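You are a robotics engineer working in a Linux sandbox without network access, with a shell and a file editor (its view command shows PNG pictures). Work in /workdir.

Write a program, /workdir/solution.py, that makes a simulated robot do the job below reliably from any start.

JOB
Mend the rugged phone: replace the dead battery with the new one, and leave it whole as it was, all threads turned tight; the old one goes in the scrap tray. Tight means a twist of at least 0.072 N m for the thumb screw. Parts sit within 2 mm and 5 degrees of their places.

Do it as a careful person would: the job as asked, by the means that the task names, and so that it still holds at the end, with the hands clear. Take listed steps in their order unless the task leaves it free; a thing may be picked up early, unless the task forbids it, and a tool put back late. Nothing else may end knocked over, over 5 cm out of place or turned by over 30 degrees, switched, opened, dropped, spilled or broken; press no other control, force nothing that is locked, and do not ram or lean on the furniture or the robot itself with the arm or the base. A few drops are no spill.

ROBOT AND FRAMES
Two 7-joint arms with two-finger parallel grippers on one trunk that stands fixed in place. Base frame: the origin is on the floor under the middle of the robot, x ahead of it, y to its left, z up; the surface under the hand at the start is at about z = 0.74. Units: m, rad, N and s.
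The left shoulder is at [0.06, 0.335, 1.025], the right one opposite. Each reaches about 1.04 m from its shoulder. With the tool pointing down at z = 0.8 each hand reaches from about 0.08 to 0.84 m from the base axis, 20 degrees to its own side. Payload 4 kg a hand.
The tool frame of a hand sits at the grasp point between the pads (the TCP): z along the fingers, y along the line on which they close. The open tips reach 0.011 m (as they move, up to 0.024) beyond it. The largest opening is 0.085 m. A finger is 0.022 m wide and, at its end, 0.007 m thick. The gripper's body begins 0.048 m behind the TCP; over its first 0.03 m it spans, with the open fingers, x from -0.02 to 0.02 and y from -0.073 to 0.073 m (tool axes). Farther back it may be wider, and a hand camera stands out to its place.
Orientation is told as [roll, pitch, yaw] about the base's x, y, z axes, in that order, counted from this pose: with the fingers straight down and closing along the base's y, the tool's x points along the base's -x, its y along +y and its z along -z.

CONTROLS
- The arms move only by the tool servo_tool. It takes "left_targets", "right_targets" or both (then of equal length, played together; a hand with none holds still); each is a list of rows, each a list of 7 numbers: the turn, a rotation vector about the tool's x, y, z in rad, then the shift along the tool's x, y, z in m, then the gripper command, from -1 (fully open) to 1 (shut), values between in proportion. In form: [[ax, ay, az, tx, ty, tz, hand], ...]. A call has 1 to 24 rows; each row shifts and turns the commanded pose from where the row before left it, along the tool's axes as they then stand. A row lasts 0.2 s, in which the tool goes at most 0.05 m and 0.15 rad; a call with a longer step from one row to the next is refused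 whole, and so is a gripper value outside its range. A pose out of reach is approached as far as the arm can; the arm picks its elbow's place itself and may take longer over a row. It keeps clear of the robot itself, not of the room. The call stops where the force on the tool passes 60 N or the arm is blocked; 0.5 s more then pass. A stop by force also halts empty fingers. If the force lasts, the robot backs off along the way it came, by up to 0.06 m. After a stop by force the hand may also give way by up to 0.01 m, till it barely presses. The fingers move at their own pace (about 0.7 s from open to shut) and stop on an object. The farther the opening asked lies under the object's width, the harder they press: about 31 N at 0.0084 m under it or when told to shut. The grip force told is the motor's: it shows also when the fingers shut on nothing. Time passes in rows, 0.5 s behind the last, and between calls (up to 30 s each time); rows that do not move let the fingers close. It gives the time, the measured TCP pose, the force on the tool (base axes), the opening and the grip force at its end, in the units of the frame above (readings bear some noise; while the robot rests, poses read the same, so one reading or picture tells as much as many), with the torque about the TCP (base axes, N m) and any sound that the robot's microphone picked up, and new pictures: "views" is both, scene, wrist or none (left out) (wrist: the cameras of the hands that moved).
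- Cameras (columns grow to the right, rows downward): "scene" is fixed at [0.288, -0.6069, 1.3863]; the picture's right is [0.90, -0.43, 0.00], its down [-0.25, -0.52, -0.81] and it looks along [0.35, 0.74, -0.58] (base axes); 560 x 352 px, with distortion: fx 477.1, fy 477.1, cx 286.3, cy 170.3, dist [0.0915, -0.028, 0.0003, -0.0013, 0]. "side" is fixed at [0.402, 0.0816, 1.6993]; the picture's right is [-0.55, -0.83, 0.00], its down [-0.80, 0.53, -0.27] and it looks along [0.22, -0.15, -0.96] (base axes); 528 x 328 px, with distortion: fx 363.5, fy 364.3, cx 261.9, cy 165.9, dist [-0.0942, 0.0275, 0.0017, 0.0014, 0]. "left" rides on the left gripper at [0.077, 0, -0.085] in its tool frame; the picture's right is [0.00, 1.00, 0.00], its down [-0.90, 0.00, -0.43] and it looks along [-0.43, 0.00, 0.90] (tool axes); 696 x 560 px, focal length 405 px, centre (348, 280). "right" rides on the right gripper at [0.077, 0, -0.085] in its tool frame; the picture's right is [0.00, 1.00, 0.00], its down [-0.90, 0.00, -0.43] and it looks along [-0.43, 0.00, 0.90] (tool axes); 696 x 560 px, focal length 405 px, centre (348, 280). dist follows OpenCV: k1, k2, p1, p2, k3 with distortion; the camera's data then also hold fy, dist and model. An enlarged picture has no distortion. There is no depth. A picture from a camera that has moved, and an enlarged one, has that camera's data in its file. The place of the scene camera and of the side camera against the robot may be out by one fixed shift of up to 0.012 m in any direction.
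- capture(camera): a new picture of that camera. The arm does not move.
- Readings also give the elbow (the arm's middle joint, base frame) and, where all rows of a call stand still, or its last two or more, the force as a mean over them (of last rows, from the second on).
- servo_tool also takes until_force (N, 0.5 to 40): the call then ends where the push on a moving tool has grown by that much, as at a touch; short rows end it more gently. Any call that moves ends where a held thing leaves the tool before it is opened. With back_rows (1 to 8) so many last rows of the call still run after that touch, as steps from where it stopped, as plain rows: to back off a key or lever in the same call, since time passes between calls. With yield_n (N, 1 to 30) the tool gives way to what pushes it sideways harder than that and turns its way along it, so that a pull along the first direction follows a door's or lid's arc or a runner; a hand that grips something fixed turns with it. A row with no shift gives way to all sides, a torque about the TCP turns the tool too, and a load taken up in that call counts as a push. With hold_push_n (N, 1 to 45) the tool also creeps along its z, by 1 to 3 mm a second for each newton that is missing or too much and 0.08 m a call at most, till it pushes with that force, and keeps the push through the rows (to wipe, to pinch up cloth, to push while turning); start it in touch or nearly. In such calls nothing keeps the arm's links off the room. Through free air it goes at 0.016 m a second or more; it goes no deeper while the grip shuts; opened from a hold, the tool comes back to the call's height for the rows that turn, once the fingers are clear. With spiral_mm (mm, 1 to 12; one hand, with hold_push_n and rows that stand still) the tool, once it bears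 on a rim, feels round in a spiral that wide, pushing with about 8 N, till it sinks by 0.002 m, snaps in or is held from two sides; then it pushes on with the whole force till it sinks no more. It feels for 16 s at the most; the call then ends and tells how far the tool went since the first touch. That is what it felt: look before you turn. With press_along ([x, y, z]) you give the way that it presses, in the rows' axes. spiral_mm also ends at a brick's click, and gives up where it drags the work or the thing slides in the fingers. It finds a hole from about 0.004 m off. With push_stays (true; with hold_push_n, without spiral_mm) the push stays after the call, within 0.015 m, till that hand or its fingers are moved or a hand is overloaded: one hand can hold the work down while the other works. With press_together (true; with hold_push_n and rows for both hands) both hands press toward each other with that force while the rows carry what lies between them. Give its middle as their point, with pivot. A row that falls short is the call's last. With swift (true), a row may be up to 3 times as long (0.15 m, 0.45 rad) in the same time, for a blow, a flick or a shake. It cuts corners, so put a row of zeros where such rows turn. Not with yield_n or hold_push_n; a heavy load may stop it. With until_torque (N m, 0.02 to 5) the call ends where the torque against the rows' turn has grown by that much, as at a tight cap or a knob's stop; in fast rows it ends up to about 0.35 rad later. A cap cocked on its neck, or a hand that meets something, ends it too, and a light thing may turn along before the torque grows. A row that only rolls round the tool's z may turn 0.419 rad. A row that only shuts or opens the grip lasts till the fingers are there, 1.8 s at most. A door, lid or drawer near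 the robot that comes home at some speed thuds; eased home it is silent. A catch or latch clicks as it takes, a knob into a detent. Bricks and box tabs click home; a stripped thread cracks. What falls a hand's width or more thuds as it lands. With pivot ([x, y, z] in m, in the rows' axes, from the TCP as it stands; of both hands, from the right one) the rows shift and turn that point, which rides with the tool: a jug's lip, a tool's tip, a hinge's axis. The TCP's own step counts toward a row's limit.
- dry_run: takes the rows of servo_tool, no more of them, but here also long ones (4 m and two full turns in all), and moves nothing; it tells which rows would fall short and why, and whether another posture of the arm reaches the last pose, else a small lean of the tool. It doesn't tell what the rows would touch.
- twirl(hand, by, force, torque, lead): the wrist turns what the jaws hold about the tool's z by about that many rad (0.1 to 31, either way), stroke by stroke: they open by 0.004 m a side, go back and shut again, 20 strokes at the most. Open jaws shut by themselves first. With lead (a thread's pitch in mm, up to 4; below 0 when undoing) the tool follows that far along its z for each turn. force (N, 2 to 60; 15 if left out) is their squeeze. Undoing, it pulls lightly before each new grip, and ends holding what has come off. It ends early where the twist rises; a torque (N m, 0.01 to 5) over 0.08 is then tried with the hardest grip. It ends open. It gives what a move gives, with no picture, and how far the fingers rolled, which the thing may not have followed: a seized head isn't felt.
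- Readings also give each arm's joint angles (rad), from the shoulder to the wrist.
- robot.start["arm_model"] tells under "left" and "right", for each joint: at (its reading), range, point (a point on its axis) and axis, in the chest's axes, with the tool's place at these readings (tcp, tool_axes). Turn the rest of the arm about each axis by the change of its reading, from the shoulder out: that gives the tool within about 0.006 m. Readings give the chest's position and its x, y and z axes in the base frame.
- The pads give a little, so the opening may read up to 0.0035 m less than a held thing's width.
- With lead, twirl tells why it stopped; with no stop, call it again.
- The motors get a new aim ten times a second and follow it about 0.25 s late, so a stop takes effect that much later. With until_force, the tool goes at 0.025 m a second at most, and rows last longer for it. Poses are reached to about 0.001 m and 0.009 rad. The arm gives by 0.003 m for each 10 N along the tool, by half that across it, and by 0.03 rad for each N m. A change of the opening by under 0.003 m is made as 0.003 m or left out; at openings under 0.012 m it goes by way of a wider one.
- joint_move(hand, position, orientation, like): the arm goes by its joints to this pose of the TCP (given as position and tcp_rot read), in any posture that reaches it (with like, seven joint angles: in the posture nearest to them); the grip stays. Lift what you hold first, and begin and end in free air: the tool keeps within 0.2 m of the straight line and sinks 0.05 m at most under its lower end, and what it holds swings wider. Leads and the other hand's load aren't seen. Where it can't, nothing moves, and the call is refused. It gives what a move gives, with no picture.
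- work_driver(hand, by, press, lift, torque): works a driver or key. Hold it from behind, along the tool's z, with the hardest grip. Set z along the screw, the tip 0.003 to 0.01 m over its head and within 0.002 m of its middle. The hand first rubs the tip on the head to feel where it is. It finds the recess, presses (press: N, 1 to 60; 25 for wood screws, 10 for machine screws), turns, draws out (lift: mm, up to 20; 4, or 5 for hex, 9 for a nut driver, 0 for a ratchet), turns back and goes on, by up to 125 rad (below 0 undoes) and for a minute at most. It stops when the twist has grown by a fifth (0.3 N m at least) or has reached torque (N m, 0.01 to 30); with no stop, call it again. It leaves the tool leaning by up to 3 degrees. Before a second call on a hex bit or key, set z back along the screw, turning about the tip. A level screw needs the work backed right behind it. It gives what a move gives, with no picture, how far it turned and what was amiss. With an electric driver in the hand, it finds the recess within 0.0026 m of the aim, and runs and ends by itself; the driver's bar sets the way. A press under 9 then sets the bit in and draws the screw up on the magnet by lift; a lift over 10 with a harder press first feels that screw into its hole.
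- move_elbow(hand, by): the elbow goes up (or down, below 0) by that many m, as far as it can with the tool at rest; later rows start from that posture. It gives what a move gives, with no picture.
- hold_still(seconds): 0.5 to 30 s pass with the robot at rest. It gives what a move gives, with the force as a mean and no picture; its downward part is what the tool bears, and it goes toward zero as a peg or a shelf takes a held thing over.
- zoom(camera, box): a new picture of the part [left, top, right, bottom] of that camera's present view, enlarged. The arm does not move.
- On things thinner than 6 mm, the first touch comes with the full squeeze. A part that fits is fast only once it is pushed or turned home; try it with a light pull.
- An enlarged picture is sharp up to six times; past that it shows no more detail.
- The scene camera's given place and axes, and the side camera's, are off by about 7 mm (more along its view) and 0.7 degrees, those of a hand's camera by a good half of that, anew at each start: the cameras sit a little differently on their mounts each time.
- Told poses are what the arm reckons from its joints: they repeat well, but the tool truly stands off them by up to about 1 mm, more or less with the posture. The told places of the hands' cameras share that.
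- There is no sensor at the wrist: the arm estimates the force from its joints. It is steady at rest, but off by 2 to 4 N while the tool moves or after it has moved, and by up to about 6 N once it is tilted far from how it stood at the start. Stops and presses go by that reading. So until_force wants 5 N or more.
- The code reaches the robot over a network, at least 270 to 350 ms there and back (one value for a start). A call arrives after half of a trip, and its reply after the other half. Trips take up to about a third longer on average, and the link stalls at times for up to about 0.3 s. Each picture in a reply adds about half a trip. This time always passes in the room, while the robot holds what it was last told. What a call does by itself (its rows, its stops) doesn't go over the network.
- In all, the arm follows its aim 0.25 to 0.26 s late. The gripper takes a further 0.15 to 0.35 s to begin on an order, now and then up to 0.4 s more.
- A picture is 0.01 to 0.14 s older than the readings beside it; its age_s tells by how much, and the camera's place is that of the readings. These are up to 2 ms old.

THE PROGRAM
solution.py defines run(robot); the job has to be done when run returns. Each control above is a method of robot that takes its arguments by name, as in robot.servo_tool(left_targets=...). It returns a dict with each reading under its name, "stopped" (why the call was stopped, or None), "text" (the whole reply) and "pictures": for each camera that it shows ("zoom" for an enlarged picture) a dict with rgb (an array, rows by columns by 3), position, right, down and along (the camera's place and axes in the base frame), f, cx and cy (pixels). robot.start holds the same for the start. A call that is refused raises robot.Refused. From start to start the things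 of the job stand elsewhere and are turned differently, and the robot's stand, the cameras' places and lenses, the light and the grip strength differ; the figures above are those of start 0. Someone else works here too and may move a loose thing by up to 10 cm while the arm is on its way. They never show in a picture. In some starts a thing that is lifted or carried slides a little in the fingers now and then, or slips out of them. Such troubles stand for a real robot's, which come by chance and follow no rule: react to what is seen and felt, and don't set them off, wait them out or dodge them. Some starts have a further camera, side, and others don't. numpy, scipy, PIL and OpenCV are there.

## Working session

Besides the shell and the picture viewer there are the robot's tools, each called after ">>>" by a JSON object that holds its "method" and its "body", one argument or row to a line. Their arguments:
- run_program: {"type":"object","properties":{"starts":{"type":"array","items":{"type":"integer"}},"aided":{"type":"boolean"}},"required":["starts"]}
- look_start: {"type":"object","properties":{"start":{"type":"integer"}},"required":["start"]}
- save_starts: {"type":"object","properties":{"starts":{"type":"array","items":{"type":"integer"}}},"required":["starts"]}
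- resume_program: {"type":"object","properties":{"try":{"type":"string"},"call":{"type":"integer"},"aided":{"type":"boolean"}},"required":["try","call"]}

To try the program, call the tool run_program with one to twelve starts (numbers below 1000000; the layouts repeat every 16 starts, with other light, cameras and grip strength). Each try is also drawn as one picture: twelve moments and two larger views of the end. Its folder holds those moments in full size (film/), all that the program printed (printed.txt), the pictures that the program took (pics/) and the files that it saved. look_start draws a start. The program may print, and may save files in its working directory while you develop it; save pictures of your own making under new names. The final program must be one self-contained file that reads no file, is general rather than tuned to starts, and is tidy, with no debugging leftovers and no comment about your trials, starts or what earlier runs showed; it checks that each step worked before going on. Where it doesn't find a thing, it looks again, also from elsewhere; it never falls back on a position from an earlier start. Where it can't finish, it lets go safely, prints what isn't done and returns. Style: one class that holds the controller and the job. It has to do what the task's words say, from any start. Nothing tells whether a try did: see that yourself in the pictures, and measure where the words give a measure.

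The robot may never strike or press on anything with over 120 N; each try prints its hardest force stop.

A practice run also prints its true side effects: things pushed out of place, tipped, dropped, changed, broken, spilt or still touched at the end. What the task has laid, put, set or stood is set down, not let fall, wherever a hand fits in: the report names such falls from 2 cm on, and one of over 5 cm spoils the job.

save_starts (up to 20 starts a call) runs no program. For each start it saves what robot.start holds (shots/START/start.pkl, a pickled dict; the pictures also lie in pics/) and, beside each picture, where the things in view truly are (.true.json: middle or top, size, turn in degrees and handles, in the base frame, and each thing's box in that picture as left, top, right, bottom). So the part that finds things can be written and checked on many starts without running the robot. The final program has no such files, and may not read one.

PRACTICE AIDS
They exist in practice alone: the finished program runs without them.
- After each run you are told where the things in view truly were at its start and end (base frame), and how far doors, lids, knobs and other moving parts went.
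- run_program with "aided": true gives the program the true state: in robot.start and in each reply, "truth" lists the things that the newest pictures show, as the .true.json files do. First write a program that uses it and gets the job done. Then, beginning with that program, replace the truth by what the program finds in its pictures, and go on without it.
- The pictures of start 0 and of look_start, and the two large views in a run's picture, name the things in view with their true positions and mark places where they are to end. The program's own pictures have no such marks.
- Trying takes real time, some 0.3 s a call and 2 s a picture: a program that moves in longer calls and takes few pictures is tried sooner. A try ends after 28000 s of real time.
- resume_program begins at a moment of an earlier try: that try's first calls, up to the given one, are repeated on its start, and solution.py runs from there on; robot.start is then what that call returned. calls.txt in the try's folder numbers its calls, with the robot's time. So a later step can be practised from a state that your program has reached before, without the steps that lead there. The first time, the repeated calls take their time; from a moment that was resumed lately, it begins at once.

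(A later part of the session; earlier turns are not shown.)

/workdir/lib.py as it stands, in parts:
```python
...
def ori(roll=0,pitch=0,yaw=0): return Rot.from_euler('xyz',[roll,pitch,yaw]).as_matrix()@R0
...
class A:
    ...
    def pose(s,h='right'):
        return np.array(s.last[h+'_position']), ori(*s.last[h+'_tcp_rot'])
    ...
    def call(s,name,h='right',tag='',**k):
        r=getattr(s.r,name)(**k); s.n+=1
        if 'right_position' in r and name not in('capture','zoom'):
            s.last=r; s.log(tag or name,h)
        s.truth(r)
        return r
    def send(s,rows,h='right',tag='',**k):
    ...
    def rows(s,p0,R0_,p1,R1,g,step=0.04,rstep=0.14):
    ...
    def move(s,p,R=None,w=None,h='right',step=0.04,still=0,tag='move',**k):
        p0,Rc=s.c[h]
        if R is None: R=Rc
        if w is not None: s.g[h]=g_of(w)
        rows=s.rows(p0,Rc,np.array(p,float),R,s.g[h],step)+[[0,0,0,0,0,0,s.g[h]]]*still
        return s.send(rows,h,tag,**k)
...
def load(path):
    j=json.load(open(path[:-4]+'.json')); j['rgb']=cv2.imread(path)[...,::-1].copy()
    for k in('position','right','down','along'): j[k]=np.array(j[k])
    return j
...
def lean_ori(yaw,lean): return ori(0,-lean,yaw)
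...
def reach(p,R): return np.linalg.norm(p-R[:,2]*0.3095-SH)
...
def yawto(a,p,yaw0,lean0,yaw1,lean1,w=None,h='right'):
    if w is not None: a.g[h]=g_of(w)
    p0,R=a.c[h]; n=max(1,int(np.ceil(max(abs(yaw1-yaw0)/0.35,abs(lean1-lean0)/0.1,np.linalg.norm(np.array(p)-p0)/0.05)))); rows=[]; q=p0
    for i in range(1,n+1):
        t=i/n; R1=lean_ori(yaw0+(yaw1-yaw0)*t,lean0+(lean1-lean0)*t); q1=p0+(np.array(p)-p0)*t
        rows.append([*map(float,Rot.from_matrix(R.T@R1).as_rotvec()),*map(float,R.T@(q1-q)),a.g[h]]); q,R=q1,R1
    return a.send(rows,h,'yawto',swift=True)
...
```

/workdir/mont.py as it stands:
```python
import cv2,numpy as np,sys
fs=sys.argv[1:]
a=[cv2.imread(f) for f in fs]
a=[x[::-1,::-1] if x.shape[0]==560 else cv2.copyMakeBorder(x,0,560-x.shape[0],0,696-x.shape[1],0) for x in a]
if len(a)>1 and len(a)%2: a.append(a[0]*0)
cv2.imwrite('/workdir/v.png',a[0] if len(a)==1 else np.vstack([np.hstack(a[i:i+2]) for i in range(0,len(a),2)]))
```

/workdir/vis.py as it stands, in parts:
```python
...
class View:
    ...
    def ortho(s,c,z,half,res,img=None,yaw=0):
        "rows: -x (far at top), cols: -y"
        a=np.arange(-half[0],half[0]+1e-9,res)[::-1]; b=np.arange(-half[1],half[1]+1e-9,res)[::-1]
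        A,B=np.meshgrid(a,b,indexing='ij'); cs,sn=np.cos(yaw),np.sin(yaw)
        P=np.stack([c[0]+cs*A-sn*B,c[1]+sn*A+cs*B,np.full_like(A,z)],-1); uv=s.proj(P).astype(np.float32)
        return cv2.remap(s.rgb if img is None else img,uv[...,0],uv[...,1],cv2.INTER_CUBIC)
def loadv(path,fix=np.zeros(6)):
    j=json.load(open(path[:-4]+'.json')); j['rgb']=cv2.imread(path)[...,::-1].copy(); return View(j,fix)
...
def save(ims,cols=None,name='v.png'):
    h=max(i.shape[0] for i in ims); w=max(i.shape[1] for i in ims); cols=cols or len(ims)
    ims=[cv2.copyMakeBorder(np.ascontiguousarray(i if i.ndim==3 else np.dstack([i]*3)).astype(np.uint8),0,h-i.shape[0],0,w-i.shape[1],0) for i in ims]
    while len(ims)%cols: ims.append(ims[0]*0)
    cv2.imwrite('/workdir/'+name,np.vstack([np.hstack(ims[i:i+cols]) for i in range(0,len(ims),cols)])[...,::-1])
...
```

```bash
cd /workdir && head -22 runs/021_start0/printed.txt | cut -c1-430; ls runs/021_start0/pics/*.png | tail -13; tail -1 runs/021_start0/calls.txt
```

```text
[1] move t=443.3 p=[0.6411, 0.0235, 0.7937] r=[-0.005, 1.081, 1.829] F=[-1.2, -0.9, 2.1] T=[0.53, -0.2, -0.05] w=0.0 gf=25.0  
[2] move t=444.8 p=[0.6193, 0.0701, 0.8199] r=[-0.007, 1.082, 1.826] F=[-1.4, -0.3, 1.8] T=[0.58, -0.19, 0.1] w=0.0 gf=24.9 stopped in row 4 (left hand): the arm was blocked (upper arm on something o ['the left upper arm leant on something, up to 23 N', 'stops so far: 1']
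[3] yawto t=446.7 p=[0.6625, -0.02, 0.8293] r=[0.003, -0.005, 3.14] F=[-0.7, -1.6, 0.8] T=[0.23, -0.26, 0.03] w=0.0847 gf=0.0  ['the left upper arm leant on something, up to 10 N', 'stops so far: 1']
[4] still t=447.8 p=[0.6627, -0.02, 0.8295] r=[-0.002, -0.005, 3.142] F=[-1.1, -2.2, 0.9] T=[0.33, -0.34, -0.04] w=0.0847 gf=0.0  ['the left upper arm leant on something, up to 6 N', 'stops so far: 1']
[6] yawto t=450.6 p=[0.6633, -0.0206, 0.82] r=[-0.007, 0.002, -1.567] F=[1.0, 1.0, 0.2] T=[-0.1, 0.06, -0.1] w=0.0847 gf=0.0  ['the left upper arm leant on something, up to 8 N', 'stops so far: 1']
[7] still t=451.6 p=[0.663, -0.0204, 0.8197] r=[-0.007, 0.0, -1.569] F=[1.1, 1.0, 0.1] T=[-0.09, 0.08, -0.11] w=0.0847 gf=0.0  ['the left upper arm leant on something, up to 6 N', 'stops so far: 1']
[9] move t=453.4 p=[0.6627, -0.0203, 0.7913] r=[-0.007, 0.0, -1.569] F=[-1.2, -0.4, 0.3] T=[0.12, -0.32, -0.06] w=0.0629 gf=0.0  ['the left upper arm leant on something, up to 8 N', 'stops so far: 1']
[10] trim t=454.4 p=[0.6629, -0.0202, 0.7918] r=[-0.007, 0.0, -1.569] F=[-1.3, -0.4, 0.3] T=[0.12, -0.34, -0.06] w=0.0629 gf=0.2  ['the left upper arm leant on something, up to 6 N', 'stops so far: 1']
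[12] move t=458.9 p=[0.6628, -0.0201, 0.7749] r=[-0.002, 0.001, -1.569] F=[-1.8, -0.8, -0.1] T=[0.11, -0.33, -0.04] w=0.0629 gf=0.0 stopped in row 15 (right hand): the force on the tool changed by as much as ['the left upper arm leant on something, up to 7 N', 'stops so far: 1']
[13] move t=460.2 p=[0.6627, -0.0205, 0.7775] r=[-0.002, 0.001, -1.571] F=[-1.8, -0.8, -0.7] T=[0.05, -0.48, 0.01] w=0.0629 gf=0.0  ['the left upper arm leant on something, up to 7 N', 'stops so far: 1']
[15] grip 0.044 t=462.1 p=[0.6622, -0.0203, 0.7784] r=[-0.003, 0.001, -1.571] F=[-3.2, -0.2, -0.9] T=[0.07, -0.47, -0.04] w=0.054 gf=29.5  ['the left upper arm leant on something, up to 7 N', 'stops so far: 1']
[17] move t=463.9 p=[0.6621, -0.0199, 0.7801] r=[-0.003, 0.0, -1.571] F=[-3.7, -1.0, -2.1] T=[0.11, -0.37, -0.08] w=0.054 gf=29.2  ['the left upper arm leant on something, up to 7 N', 'stops so far: 1']
[18] move t=465.2 p=[0.6629, -0.0205, 0.7839] r=[-0.002, 0.001, -1.571] F=[-1.9, -0.1, -1.8] T=[-0.1, -0.39, -0.07] w=0.054 gf=29.5  ['the left upper arm leant on something, up to 7 N', 'stops so far: 1']
[19] move t=466.4 p=[0.6627, -0.0205, 0.786] r=[-0.002, 0.001, -1.571] F=[-2.8, -0.5, -1.5] T=[0.04, -0.51, -0.17] w=0.054 gf=29.3  ['the left upper arm leant on something, up to 8 N', 'stops so far: 1']
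[20] move t=467.6 p=[0.6626, -0.0196, 0.812] r=[-0.002, 0.001, -1.569] F=[-0.4, -0.5, -0.9] T=[0.11, -0.22, 0.06] w=0.054 gf=29.5  ['the left upper arm leant on something, up to 9 N', 'stops so far: 1']
     dead battery [0.663, -0.02, 0.794] [0.045, 0.054, 0.007] -90.0 0 [0.79, 0.798]
     rugged phone [0.679, -0.02, 0.762] [0.078, 0.166, 0.02] -90.0 0 [0.752, 0.771]
[22] move t=470.2 p=[0.5161, -0.033, 0.8152] r=[-0.003, 0.001, -1.571] F=[-2.8, 0.2, -1.2] T=[0.02, -0.53, 0.14] w=0.054 gf=29.4  ['the left upper arm leant on something, up to 10 N', 'stops so far: 1']
[24] move t=472.1 p=[0.5155, -0.0327, 0.7751] r=[-0.002, 0.001, -1.569] F=[-0.9, -0.9, -1.2] T=[0.25, -0.19, 0.06] w=0.054 gf=29.0  ['the left upper arm leant on something, up to 9 N', 'stops so far: 1']
[25] move t=475.0 p=[0.516, -0.0329, 0.7655] r=[-0.003, 0.001, -1.571] F=[-0.9, 0.2, -0.4] T=[0.03, -0.24, 0.07] w=0.054 gf=29.2 stopped in row 10 (right hand): the force on the tool changed by as much as ['the left upper arm leant on something, up to 8 N', 'stops so far: 1']
[26] grip 0.065 t=476.4 p=[0.5159, -0.0331, 0.7656] r=[-0.003, 0.001, -1.571] F=[-0.8, 0.1, -0.8] T=[0.0, -0.26, 0.07] w=0.0655 gf=0.1  ['the left upper arm leant on something, up to 8 N', 'stops so far: 1']
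[27] move t=477.8 p=[0.5163, -0.0328, 0.8258] r=[-0.002, 0.003, -1.571] F=[-1.2, -1.6, -0.3] T=[0.1, -0.31, -0.14] w=0.0655 gf=0.0  ['the left upper arm leant on something, up to 9 N', 'stops so far: 1']
runs/021_start0/pics/282_right.png
runs/021_start0/pics/287_right.png
runs/021_start0/pics/290_right.png
runs/021_start0/pics/293_right.png
runs/021_start0/pics/297_right.png
runs/021_start0/pics/299_right.png
runs/021_start0/pics/304_right.png
runs/021_start0/pics/306_right.png
runs/021_start0/pics/311_right.png
runs/021_start0/pics/313_right.png
runs/021_start0/pics/317_right.png
runs/021_start0/pics/320_right.png
runs/021_start0/pics/323_right.png
272 493.8 s capture
```

View /workdir/runs/021_start0/film.png

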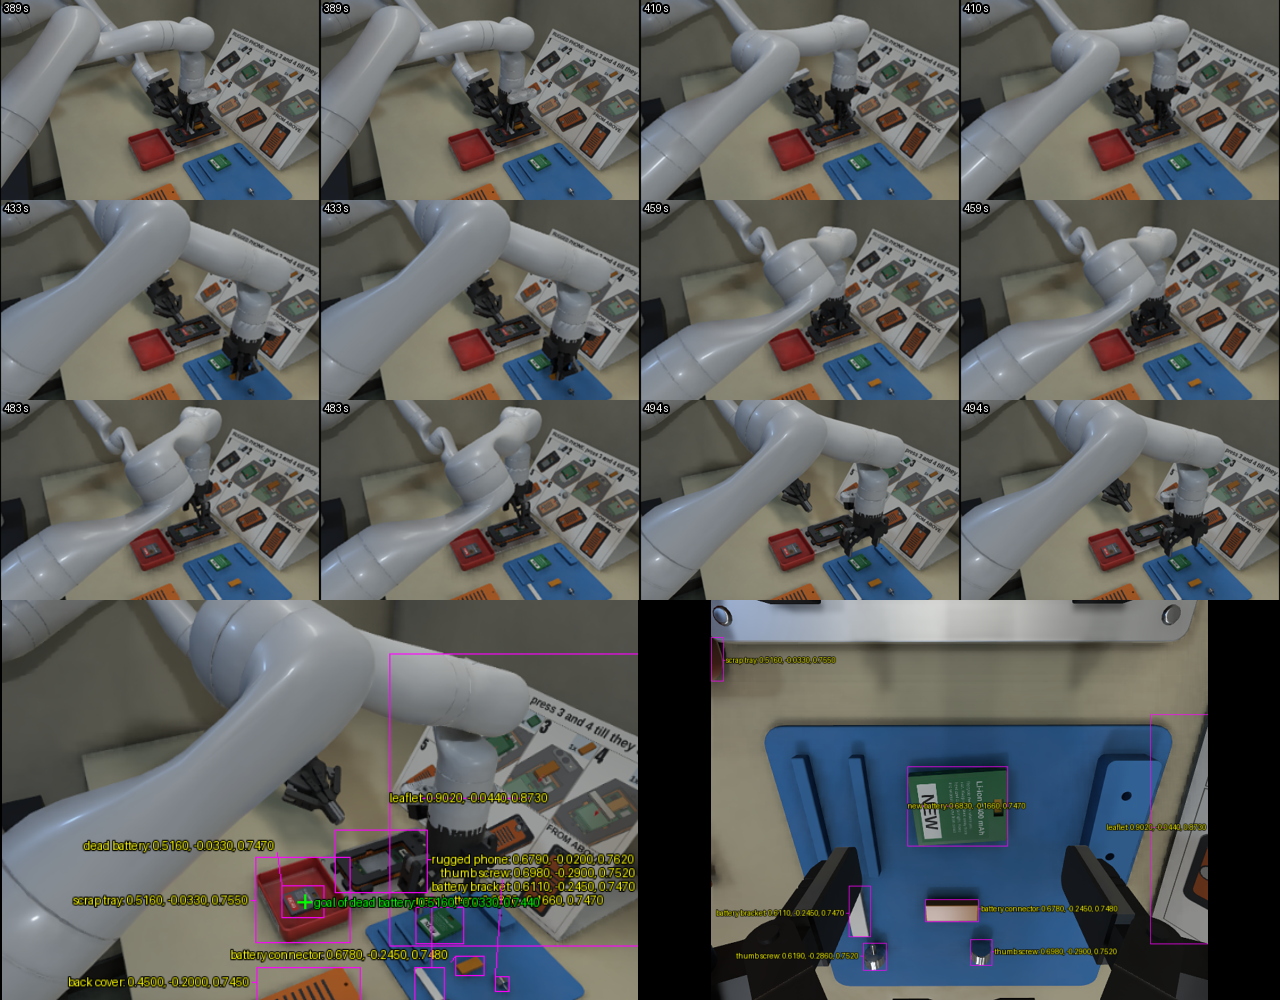

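```bash
cd /workdir && python3 - <<'E'
import cv2,numpy as np,glob
ims=[]
for s in range(16):
    f=glob.glob(f'shots/{s}/pics/*scene.png')+glob.glob(f'shots/{s}/*scene.png')
    i=cv2.imread(f[0]); ims.append(cv2.resize(i,(420,264)))
cv2.imwrite('v.png',np.vstack([np.hstack(ims[i:i+4]) for i in range(0,16,4)]))
E
ls runs/021_start0/ runs/021_start0/film; python3 - <<'E'
import pickle
d=pickle.load(open('/workdir/shots/0/start.pkl','rb'))
print(d.keys()); 
import pprint; pprint.pprint(d['arm_model']['left'])
E
```

```text
runs/021_start0/:
calls.txt
film
film.png
pics
printed.txt
solution.py

runs/021_start0/film:
00_389s.png
01_389s.png
02_410s.png
03_410s.png
04_433s.png
05_433s.png
06_459s.png
07_459s.png
08_483s.png
09_483s.png
10_494s.png
11_494s.png
dict_keys(['stopped', 'text', 'clock', 'left_position', 'left_tcp_rot', 'left_wrist_force', 'left_ft_torque', 'left_width', 'left_gripper_force', 'left_joint angles', 'left_elbow', 'right_position', 'right_tcp_rot', 'right_wrist_force', 'right_ft_torque', 'right_width', 'right_gripper_force', 'right_joint angles', 'right_elbow', 'chest position', 'chest axes', 'pictures', 'arm_model'])
{'at': [-0.06091, 0.51679, -0.68068, 1.30882, 0.31957, 1.42506, 2.54085],
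 'axis': [[0.0, 0.0, -1.0],
          [-0.0608, 0.9982, 0.0],
          [0.4931, 0.03, 0.8694],
          [0.4989, 0.809, -0.3109],
          [0.8161, -0.5593, -0.1456],
          [0.5653, 0.8249, 0.0],
          [-0.0003, 0.0002, -1.0]],
 'point': [[0.06, 0.33, -0.1284],
           [0.0597, 0.3354, 0.0],
           [0.163, 0.348, 0.1829],
           [0.2636, 0.3492, 0.3678],
           [0.4305, 0.2275, 0.3394],
           [0.5169, 0.1681, 0.324],
           [0.5167, 0.168, 0.1566]],
 'range': [[-3.05433, 3.05433],
           [-2.19911, 2.19911],
           [-3.05433, 3.05433],
           [0.03491, 2.53073],
           [-3.05433, 3.05433],
           [-2.04204, 2.04204],
           [-3.05433, 3.05433]],
 'slides': [False, False, False, False, False, False, False],
 'tcp': [0.5167, 0.168, 0.0145],
 'tool_axes': [[-1.0, 0.0, 0.0003],
               [0.0, 1.0, 0.0002],
               [-0.0003, 0.0002, -1.0]]}
```

View /workdir/v.png

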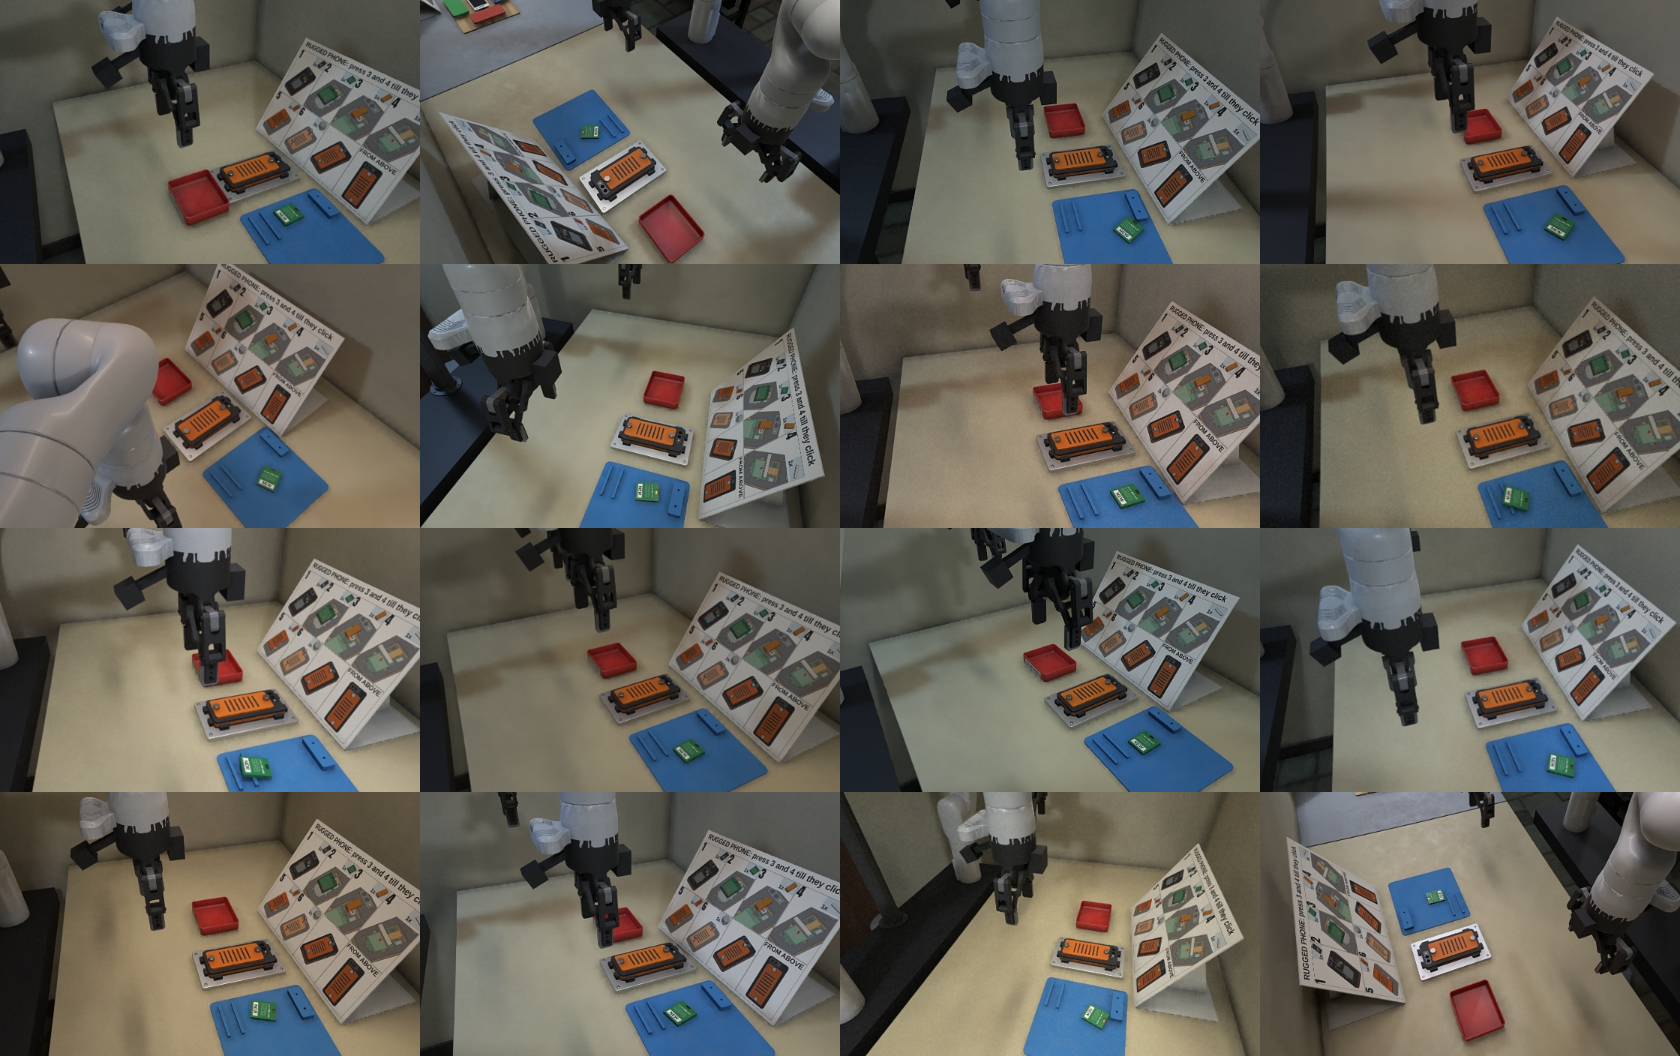

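```bash
cd /workdir && cat > t2.py <<'E'
from vis import *
import pickle
ims=[]
for s in range(16):
    d=pickle.load(open(f'shots/{s}/start.pkl','rb'))
    print(s,d['left_position'],d['left_elbow'],d['left_joint angles'],d['right_position'],d['right_elbow'],list(d['pictures']))
    out=None
    for c in ('scene',):
        p=d['pictures'][c]; v=View(p)
        a=np.arange(1.2,0.1,-0.004); b=np.arange(0.8,-0.8,-0.004); A,B=np.meshgrid(a,b,indexing='ij')
        P=np.stack([A,B,A*0+0.74],-1); q=(P-v.p)@v.R; x=q[...,:2]/q[...,2:]; r2=(x**2).sum(-1,keepdims=True); k=p['dist']
        x=x*(1+k[0]*r2+k[1]*r2**2); uv=(x*[p['f'],p['fy']]+v.c).astype(np.float32); uv[(r2[...,0]>1.2)|(q[...,2]<0)]=-10
        o=cv2.remap(v.rgb,uv[...,0],uv[...,1],cv2.INTER_LINEAR); o=np.clip((o/255.)**0.6*255,0,255).astype(np.uint8)
    for y in (0.6,0.5,0,-0.5): o[::4,int((0.8-y)/0.004)]=(255,0,0)
    for x in (1.0,0.3): o[int((1.2-x)/0.004),::4]=(0,0,255)
    ims.append(o)
save(ims,4)
E
python3 t2.py
```

```text
0 [0.5167, 0.168, 1.0393] [0.2638, 0.3491, 1.3929] [-0.061, 0.517, -0.681, 1.309, 0.319, 1.424, 2.541] [0.4269, -0.1708, 1.0807] [0.177, -0.3579, 1.4282] ['scene', 'right', 'left', 'side']
1 [0.5025, 0.2064, 1.0333] [0.2351, 0.3579, 1.4071] [-0.122, 0.442, -0.607, 1.417, 0.251, 1.361, 2.648] [0.504, -0.2036, 1.0389] [0.2513, -0.385, 1.3961] ['scene', 'right', 'left', 'side']
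2 [0.4847, 0.2452, 1.0311] [0.2099, 0.3788, 1.415] [-0.276, 0.393, -0.684, 1.511, 0.253, 1.326, 2.71] [0.5141, -0.177, 1.0413] [0.2681, -0.3689, 1.3889] ['scene', 'right', 'left', 'side']
3 [0.5207, 0.1552, 0.9923] [0.2849, 0.348, 1.3799] [-0.047, 0.576, -0.696, 1.386, 0.37, 1.312, 2.475] [0.4319, -0.33, 1.0831] [0.2051, -0.5447, 1.3561] ['scene', 'right', 'left', 'side']
4 [0.4287, 0.1664, 1.0896] [0.192, 0.3721, 1.4219] [-0.251, 0.347, -0.955, 1.447, 0.283, 1.491, 2.445] [0.4686, -0.274, 1.033] [0.2482, -0.4971, 1.363] ['scene', 'right', 'left', 'side']
5 [0.4938, 0.2261, 1.0533] [0.2139, 0.3589, 1.4148] [-0.145, 0.391, -0.565, 1.412, 0.208, 1.401, 2.719] [0.4795, -0.2555, 1.0665] [0.2501, -0.4702, 1.373] ['scene', 'right', 'left', 'side']
6 [0.4274, 0.1701, 1.0988] [0.162, 0.3362, 1.4329] [0.002, 0.253, -0.541, 1.435, 0.129, 1.491, 2.602] [0.5116, -0.1839, 1.0164] [0.268, -0.3729, 1.388] ['scene', 'right', 'left', 'side']
7 [0.4263, 0.173, 1.0736] [0.1638, 0.339, 1.4329] [-0.024, 0.257, -0.559, 1.513, 0.138, 1.41, 2.601] [0.4299, -0.1637, 1.0827] [0.1821, -0.3552, 1.427] ['scene', 'right', 'left', 'side']
8 [0.433, 0.1568, 1.0968] [0.18, 0.3432, 1.428] [-0.051, 0.3, -0.674, 1.407, 0.187, 1.497, 2.524] [0.4758, -0.2623, 1.029] [0.2379, -0.4639, 1.3821] ['scene', 'right', 'left', 'side']
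9 [0.501, 0.2104, 1.055] [0.2379, 0.379, 1.4031] [-0.227, 0.466, -0.791, 1.367, 0.328, 1.442, 2.59] [0.4447, -0.1163, 1.096] [0.2029, -0.3171, 1.421] ['scene', 'right', 'left', 'side']
10 [0.4932, 0.2284, 1.0573] [0.2589, 0.438, 1.3801] [-0.456, 0.581, -1.201, 1.396, 0.539, 1.52, 2.429] [0.4216, -0.1829, 1.0812] [0.1829, -0.3861, 1.423] ['scene', 'right', 'left', 'side']
11 [0.5154, 0.172, 0.9919] [0.2778, 0.3618, 1.3832] [-0.112, 0.562, -0.742, 1.426, 0.382, 1.3, 2.484] [0.4686, -0.2768, 1.0505] [0.2372, -0.4901, 1.3719] ['scene', 'right', 'left', 'side']
12 [0.4086, 0.2093, 1.0977] [0.1221, 0.3339, 1.441] [0.03, 0.154, -0.358, 1.536, 0.052, 1.463, 2.752] [0.4344, -0.1499, 1.0561] [0.1949, -0.345, 1.4232] ['scene', 'right', 'left', 'side']
13 [0.4343, 0.1515, 1.0919] [0.215, 0.377, 1.413] [-0.244, 0.408, -1.045, 1.405, 0.353, 1.525, 2.36] [0.5101, -0.1877, 1.0035] [0.2769, -0.388, 1.3809] ['scene', 'right', 'left', 'side']
14 [0.4246, 0.1758, 1.0851] [0.1539, 0.3302, 1.435] [0.065, 0.23, -0.428, 1.492, 0.096, 1.442, 2.648] [0.5033, -0.205, 1.0485] [0.257, -0.4, 1.3901] ['scene', 'right', 'left', 'side']
15 [0.4708, 0.2728, 1.061] [0.2082, 0.444, 1.402] [-0.604, 0.473, -1.157, 1.487, 0.433, 1.461, 2.581] [0.5048, -0.2015, 1.0158] [0.2681, -0.4002, 1.3838] ['scene', 'right', 'left', 'side']
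```

View /workdir/v.png

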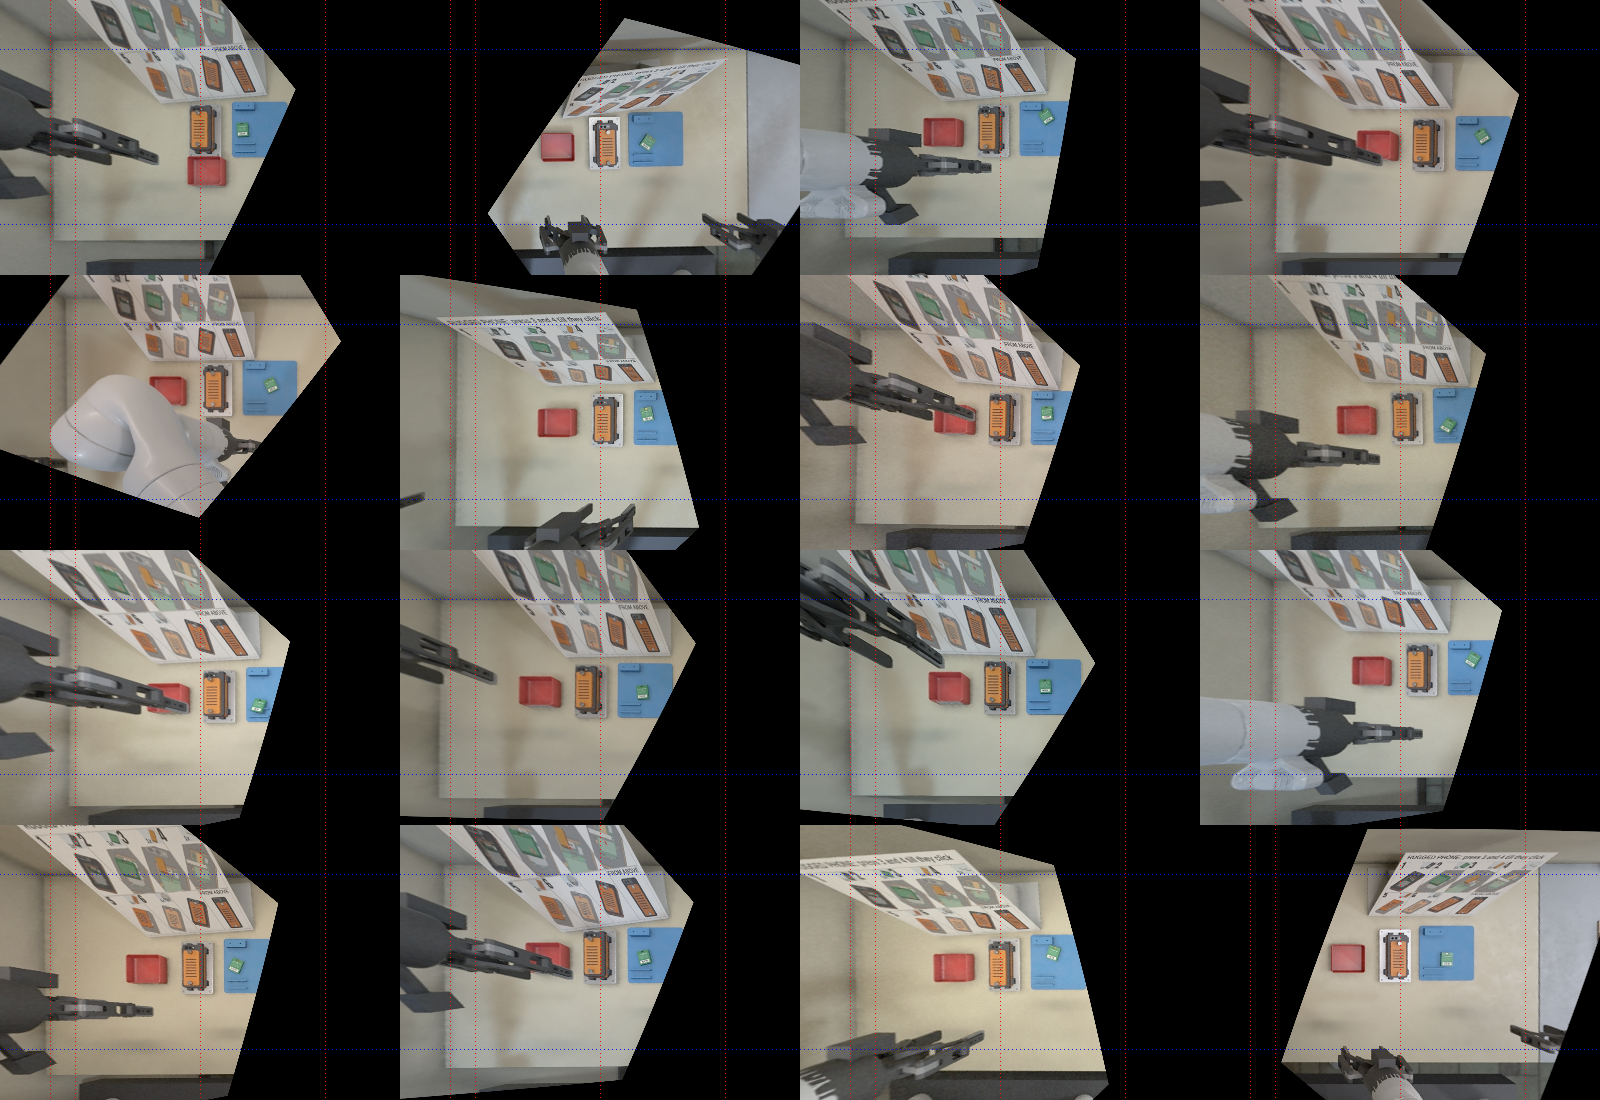

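```bash
cd /workdir && python3 mont.py runs/021_start0/pics/{299,304,313,323}_right.png; cp v.png v2.png; cat > t1.py <<'E'
from vis import *
fx=np.load('fix0.npy')
V=[loadv(f'runs/021_start0/pics/{n}_right.png',fx) for n in (287,313,317,320)]
ims=[v.ortho((0.670,-0.02),0.764,(0.065,0.035),0.00017) for v in V]
ims=[np.clip((i/255.)**0.6*255,0,255) for i in ims]
save(ims)
E
python3 t1.py
```

```text
(no output)
```

View /workdir/v.png

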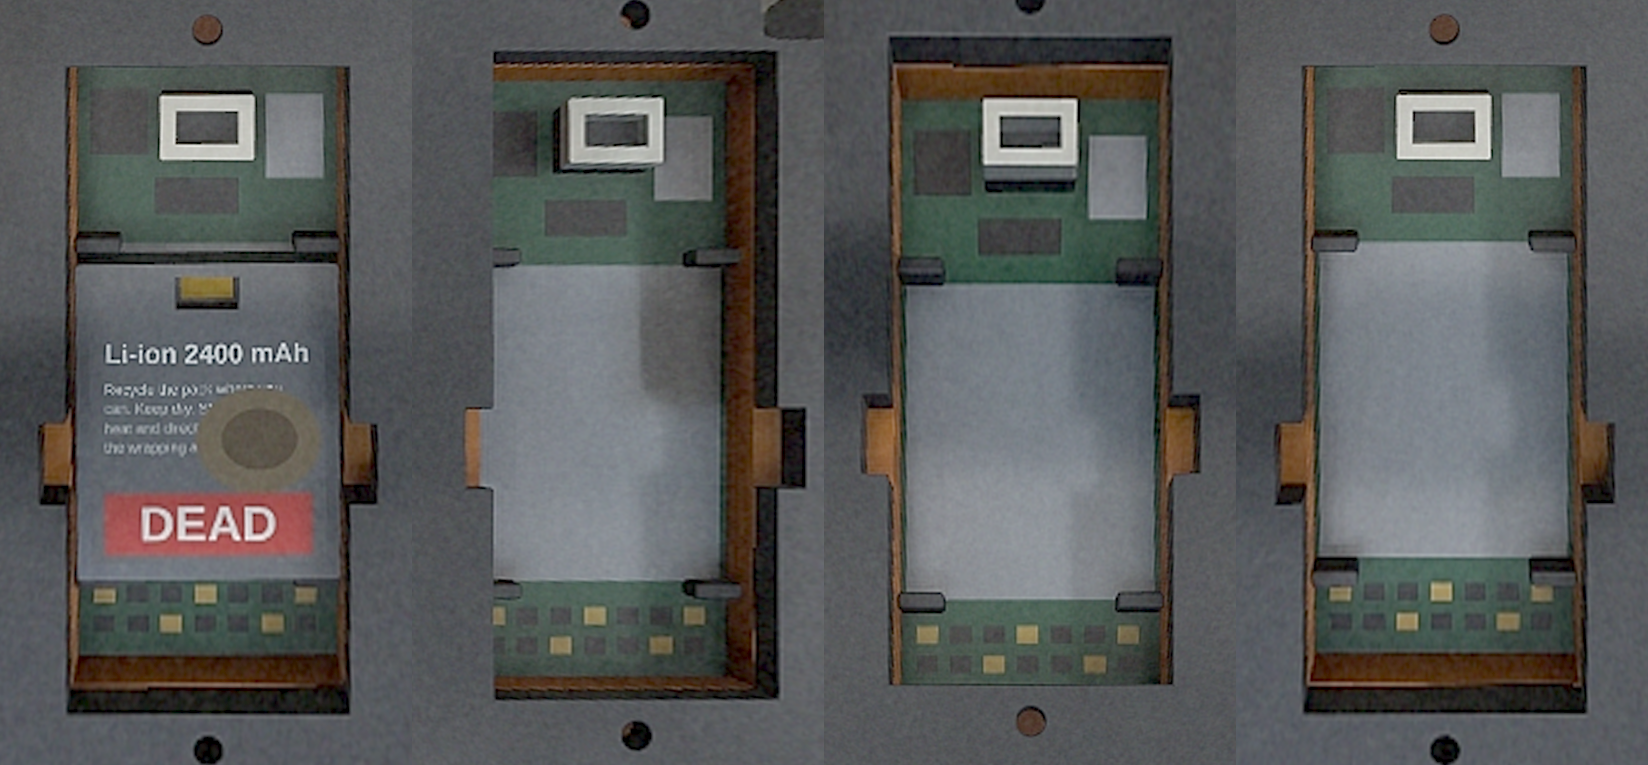

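View /workdir/v2.png

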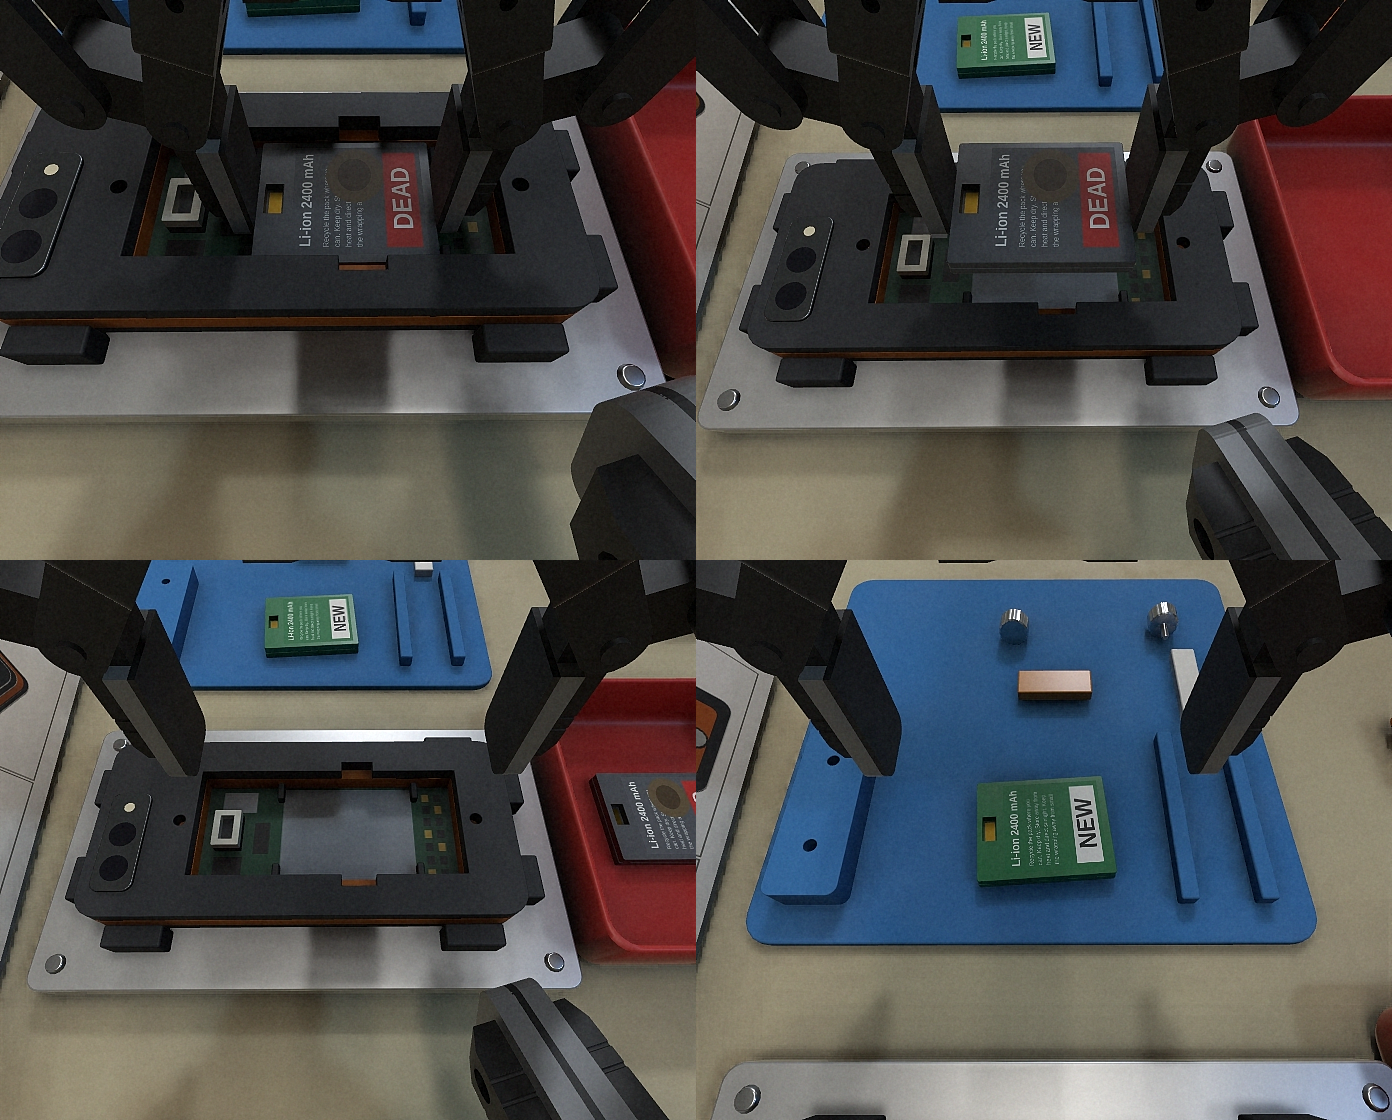

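```bash
cd /workdir && cat > solution.py <<'E'
import sys; sys.path.insert(0,'/workdir')
from lib import *
def run(robot):
    a=A(robot); a.log=lambda *x,**k:None
    def msg():
        r=a.last; return (r['stopped'] or '')[:60],[l[:170] for l in r["text"].split("\n") if 'reach' in l or 'leant' in l]
    def L(t): print(t,a.last['left_position'],a.last['left_elbow'],a.last['left_joint angles'],*msg())
    T={t['name']:t for t in robot.start['truth']}
    C=np.array(T['back cover']['centre']); C[2]=0.769+0.017
    yaw=np.radians(132); Ln=-np.radians(60); R=lean_ori(yaw,Ln)
    tip=C+[-0.022,0.027,0]; P=tip-R[:,2]*0.0238+R[:,0]*0.011
    yawto(a,C+[0,-0.16,0.08],0,0,-1.5*np.pi,0,w=0.021)
    yawto(a,P+[-0.08,0.05,0.16],0,0,yaw,0,w=0.0,h='left'); L('a')
    yawto(a,P+[-0.03,0.03,0.06],yaw,0,yaw,Ln,w=0.0,h='left'); L('b')
    a.move(P,h='left',still=1); L('c')
    a.call('move_elbow',hand='left',by=0.05); L('e')
    for x,y0,y1,ln in ((-0.012,-1.5*np.pi,-1.5*np.pi,0),(0.028,-1.5*np.pi,-np.pi,-0.12*(reach(C+[0.028,0,0.02],ori())>0.70))):
        G=C+[x,0,0.020]
        yawto(a,G+[0,-0.1,0.03],y0,0,y1,ln); a.move(G+[0,0,0.02]); a.move(G,step=0.005,still=1)
        print('R',round(reach(G,lean_ori(y1,ln)),3),*msg()); out=[]
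        aim=G.copy()
        for i in range(5):
            e=G-a.pose()[0]; out.append((e*1e3).round(1).tolist()); aim[:2]+=e[:2]
            p,Q=a.c['right']; g=a.g['right']; top=aim+[0,0,0.005]
            a.send(a.rows(p,Q,top,Q,g)+a.rows(top,Q,aim,Q,g,step=0.0018)+[[0,0,0,0,0,0,g]])
        print(out)
        a.move(G+[0,0,0.02]); a.move(G+[0,-0.1,0.03])
    a.move(P+[-0.03,0.03,0.06],h='left'); L('f')
    yawto(a,[0.38,0.25,1.05],yaw,Ln,yaw,0,w=0.0,h='left'); L('g')
E
```

```text
(no output)
```

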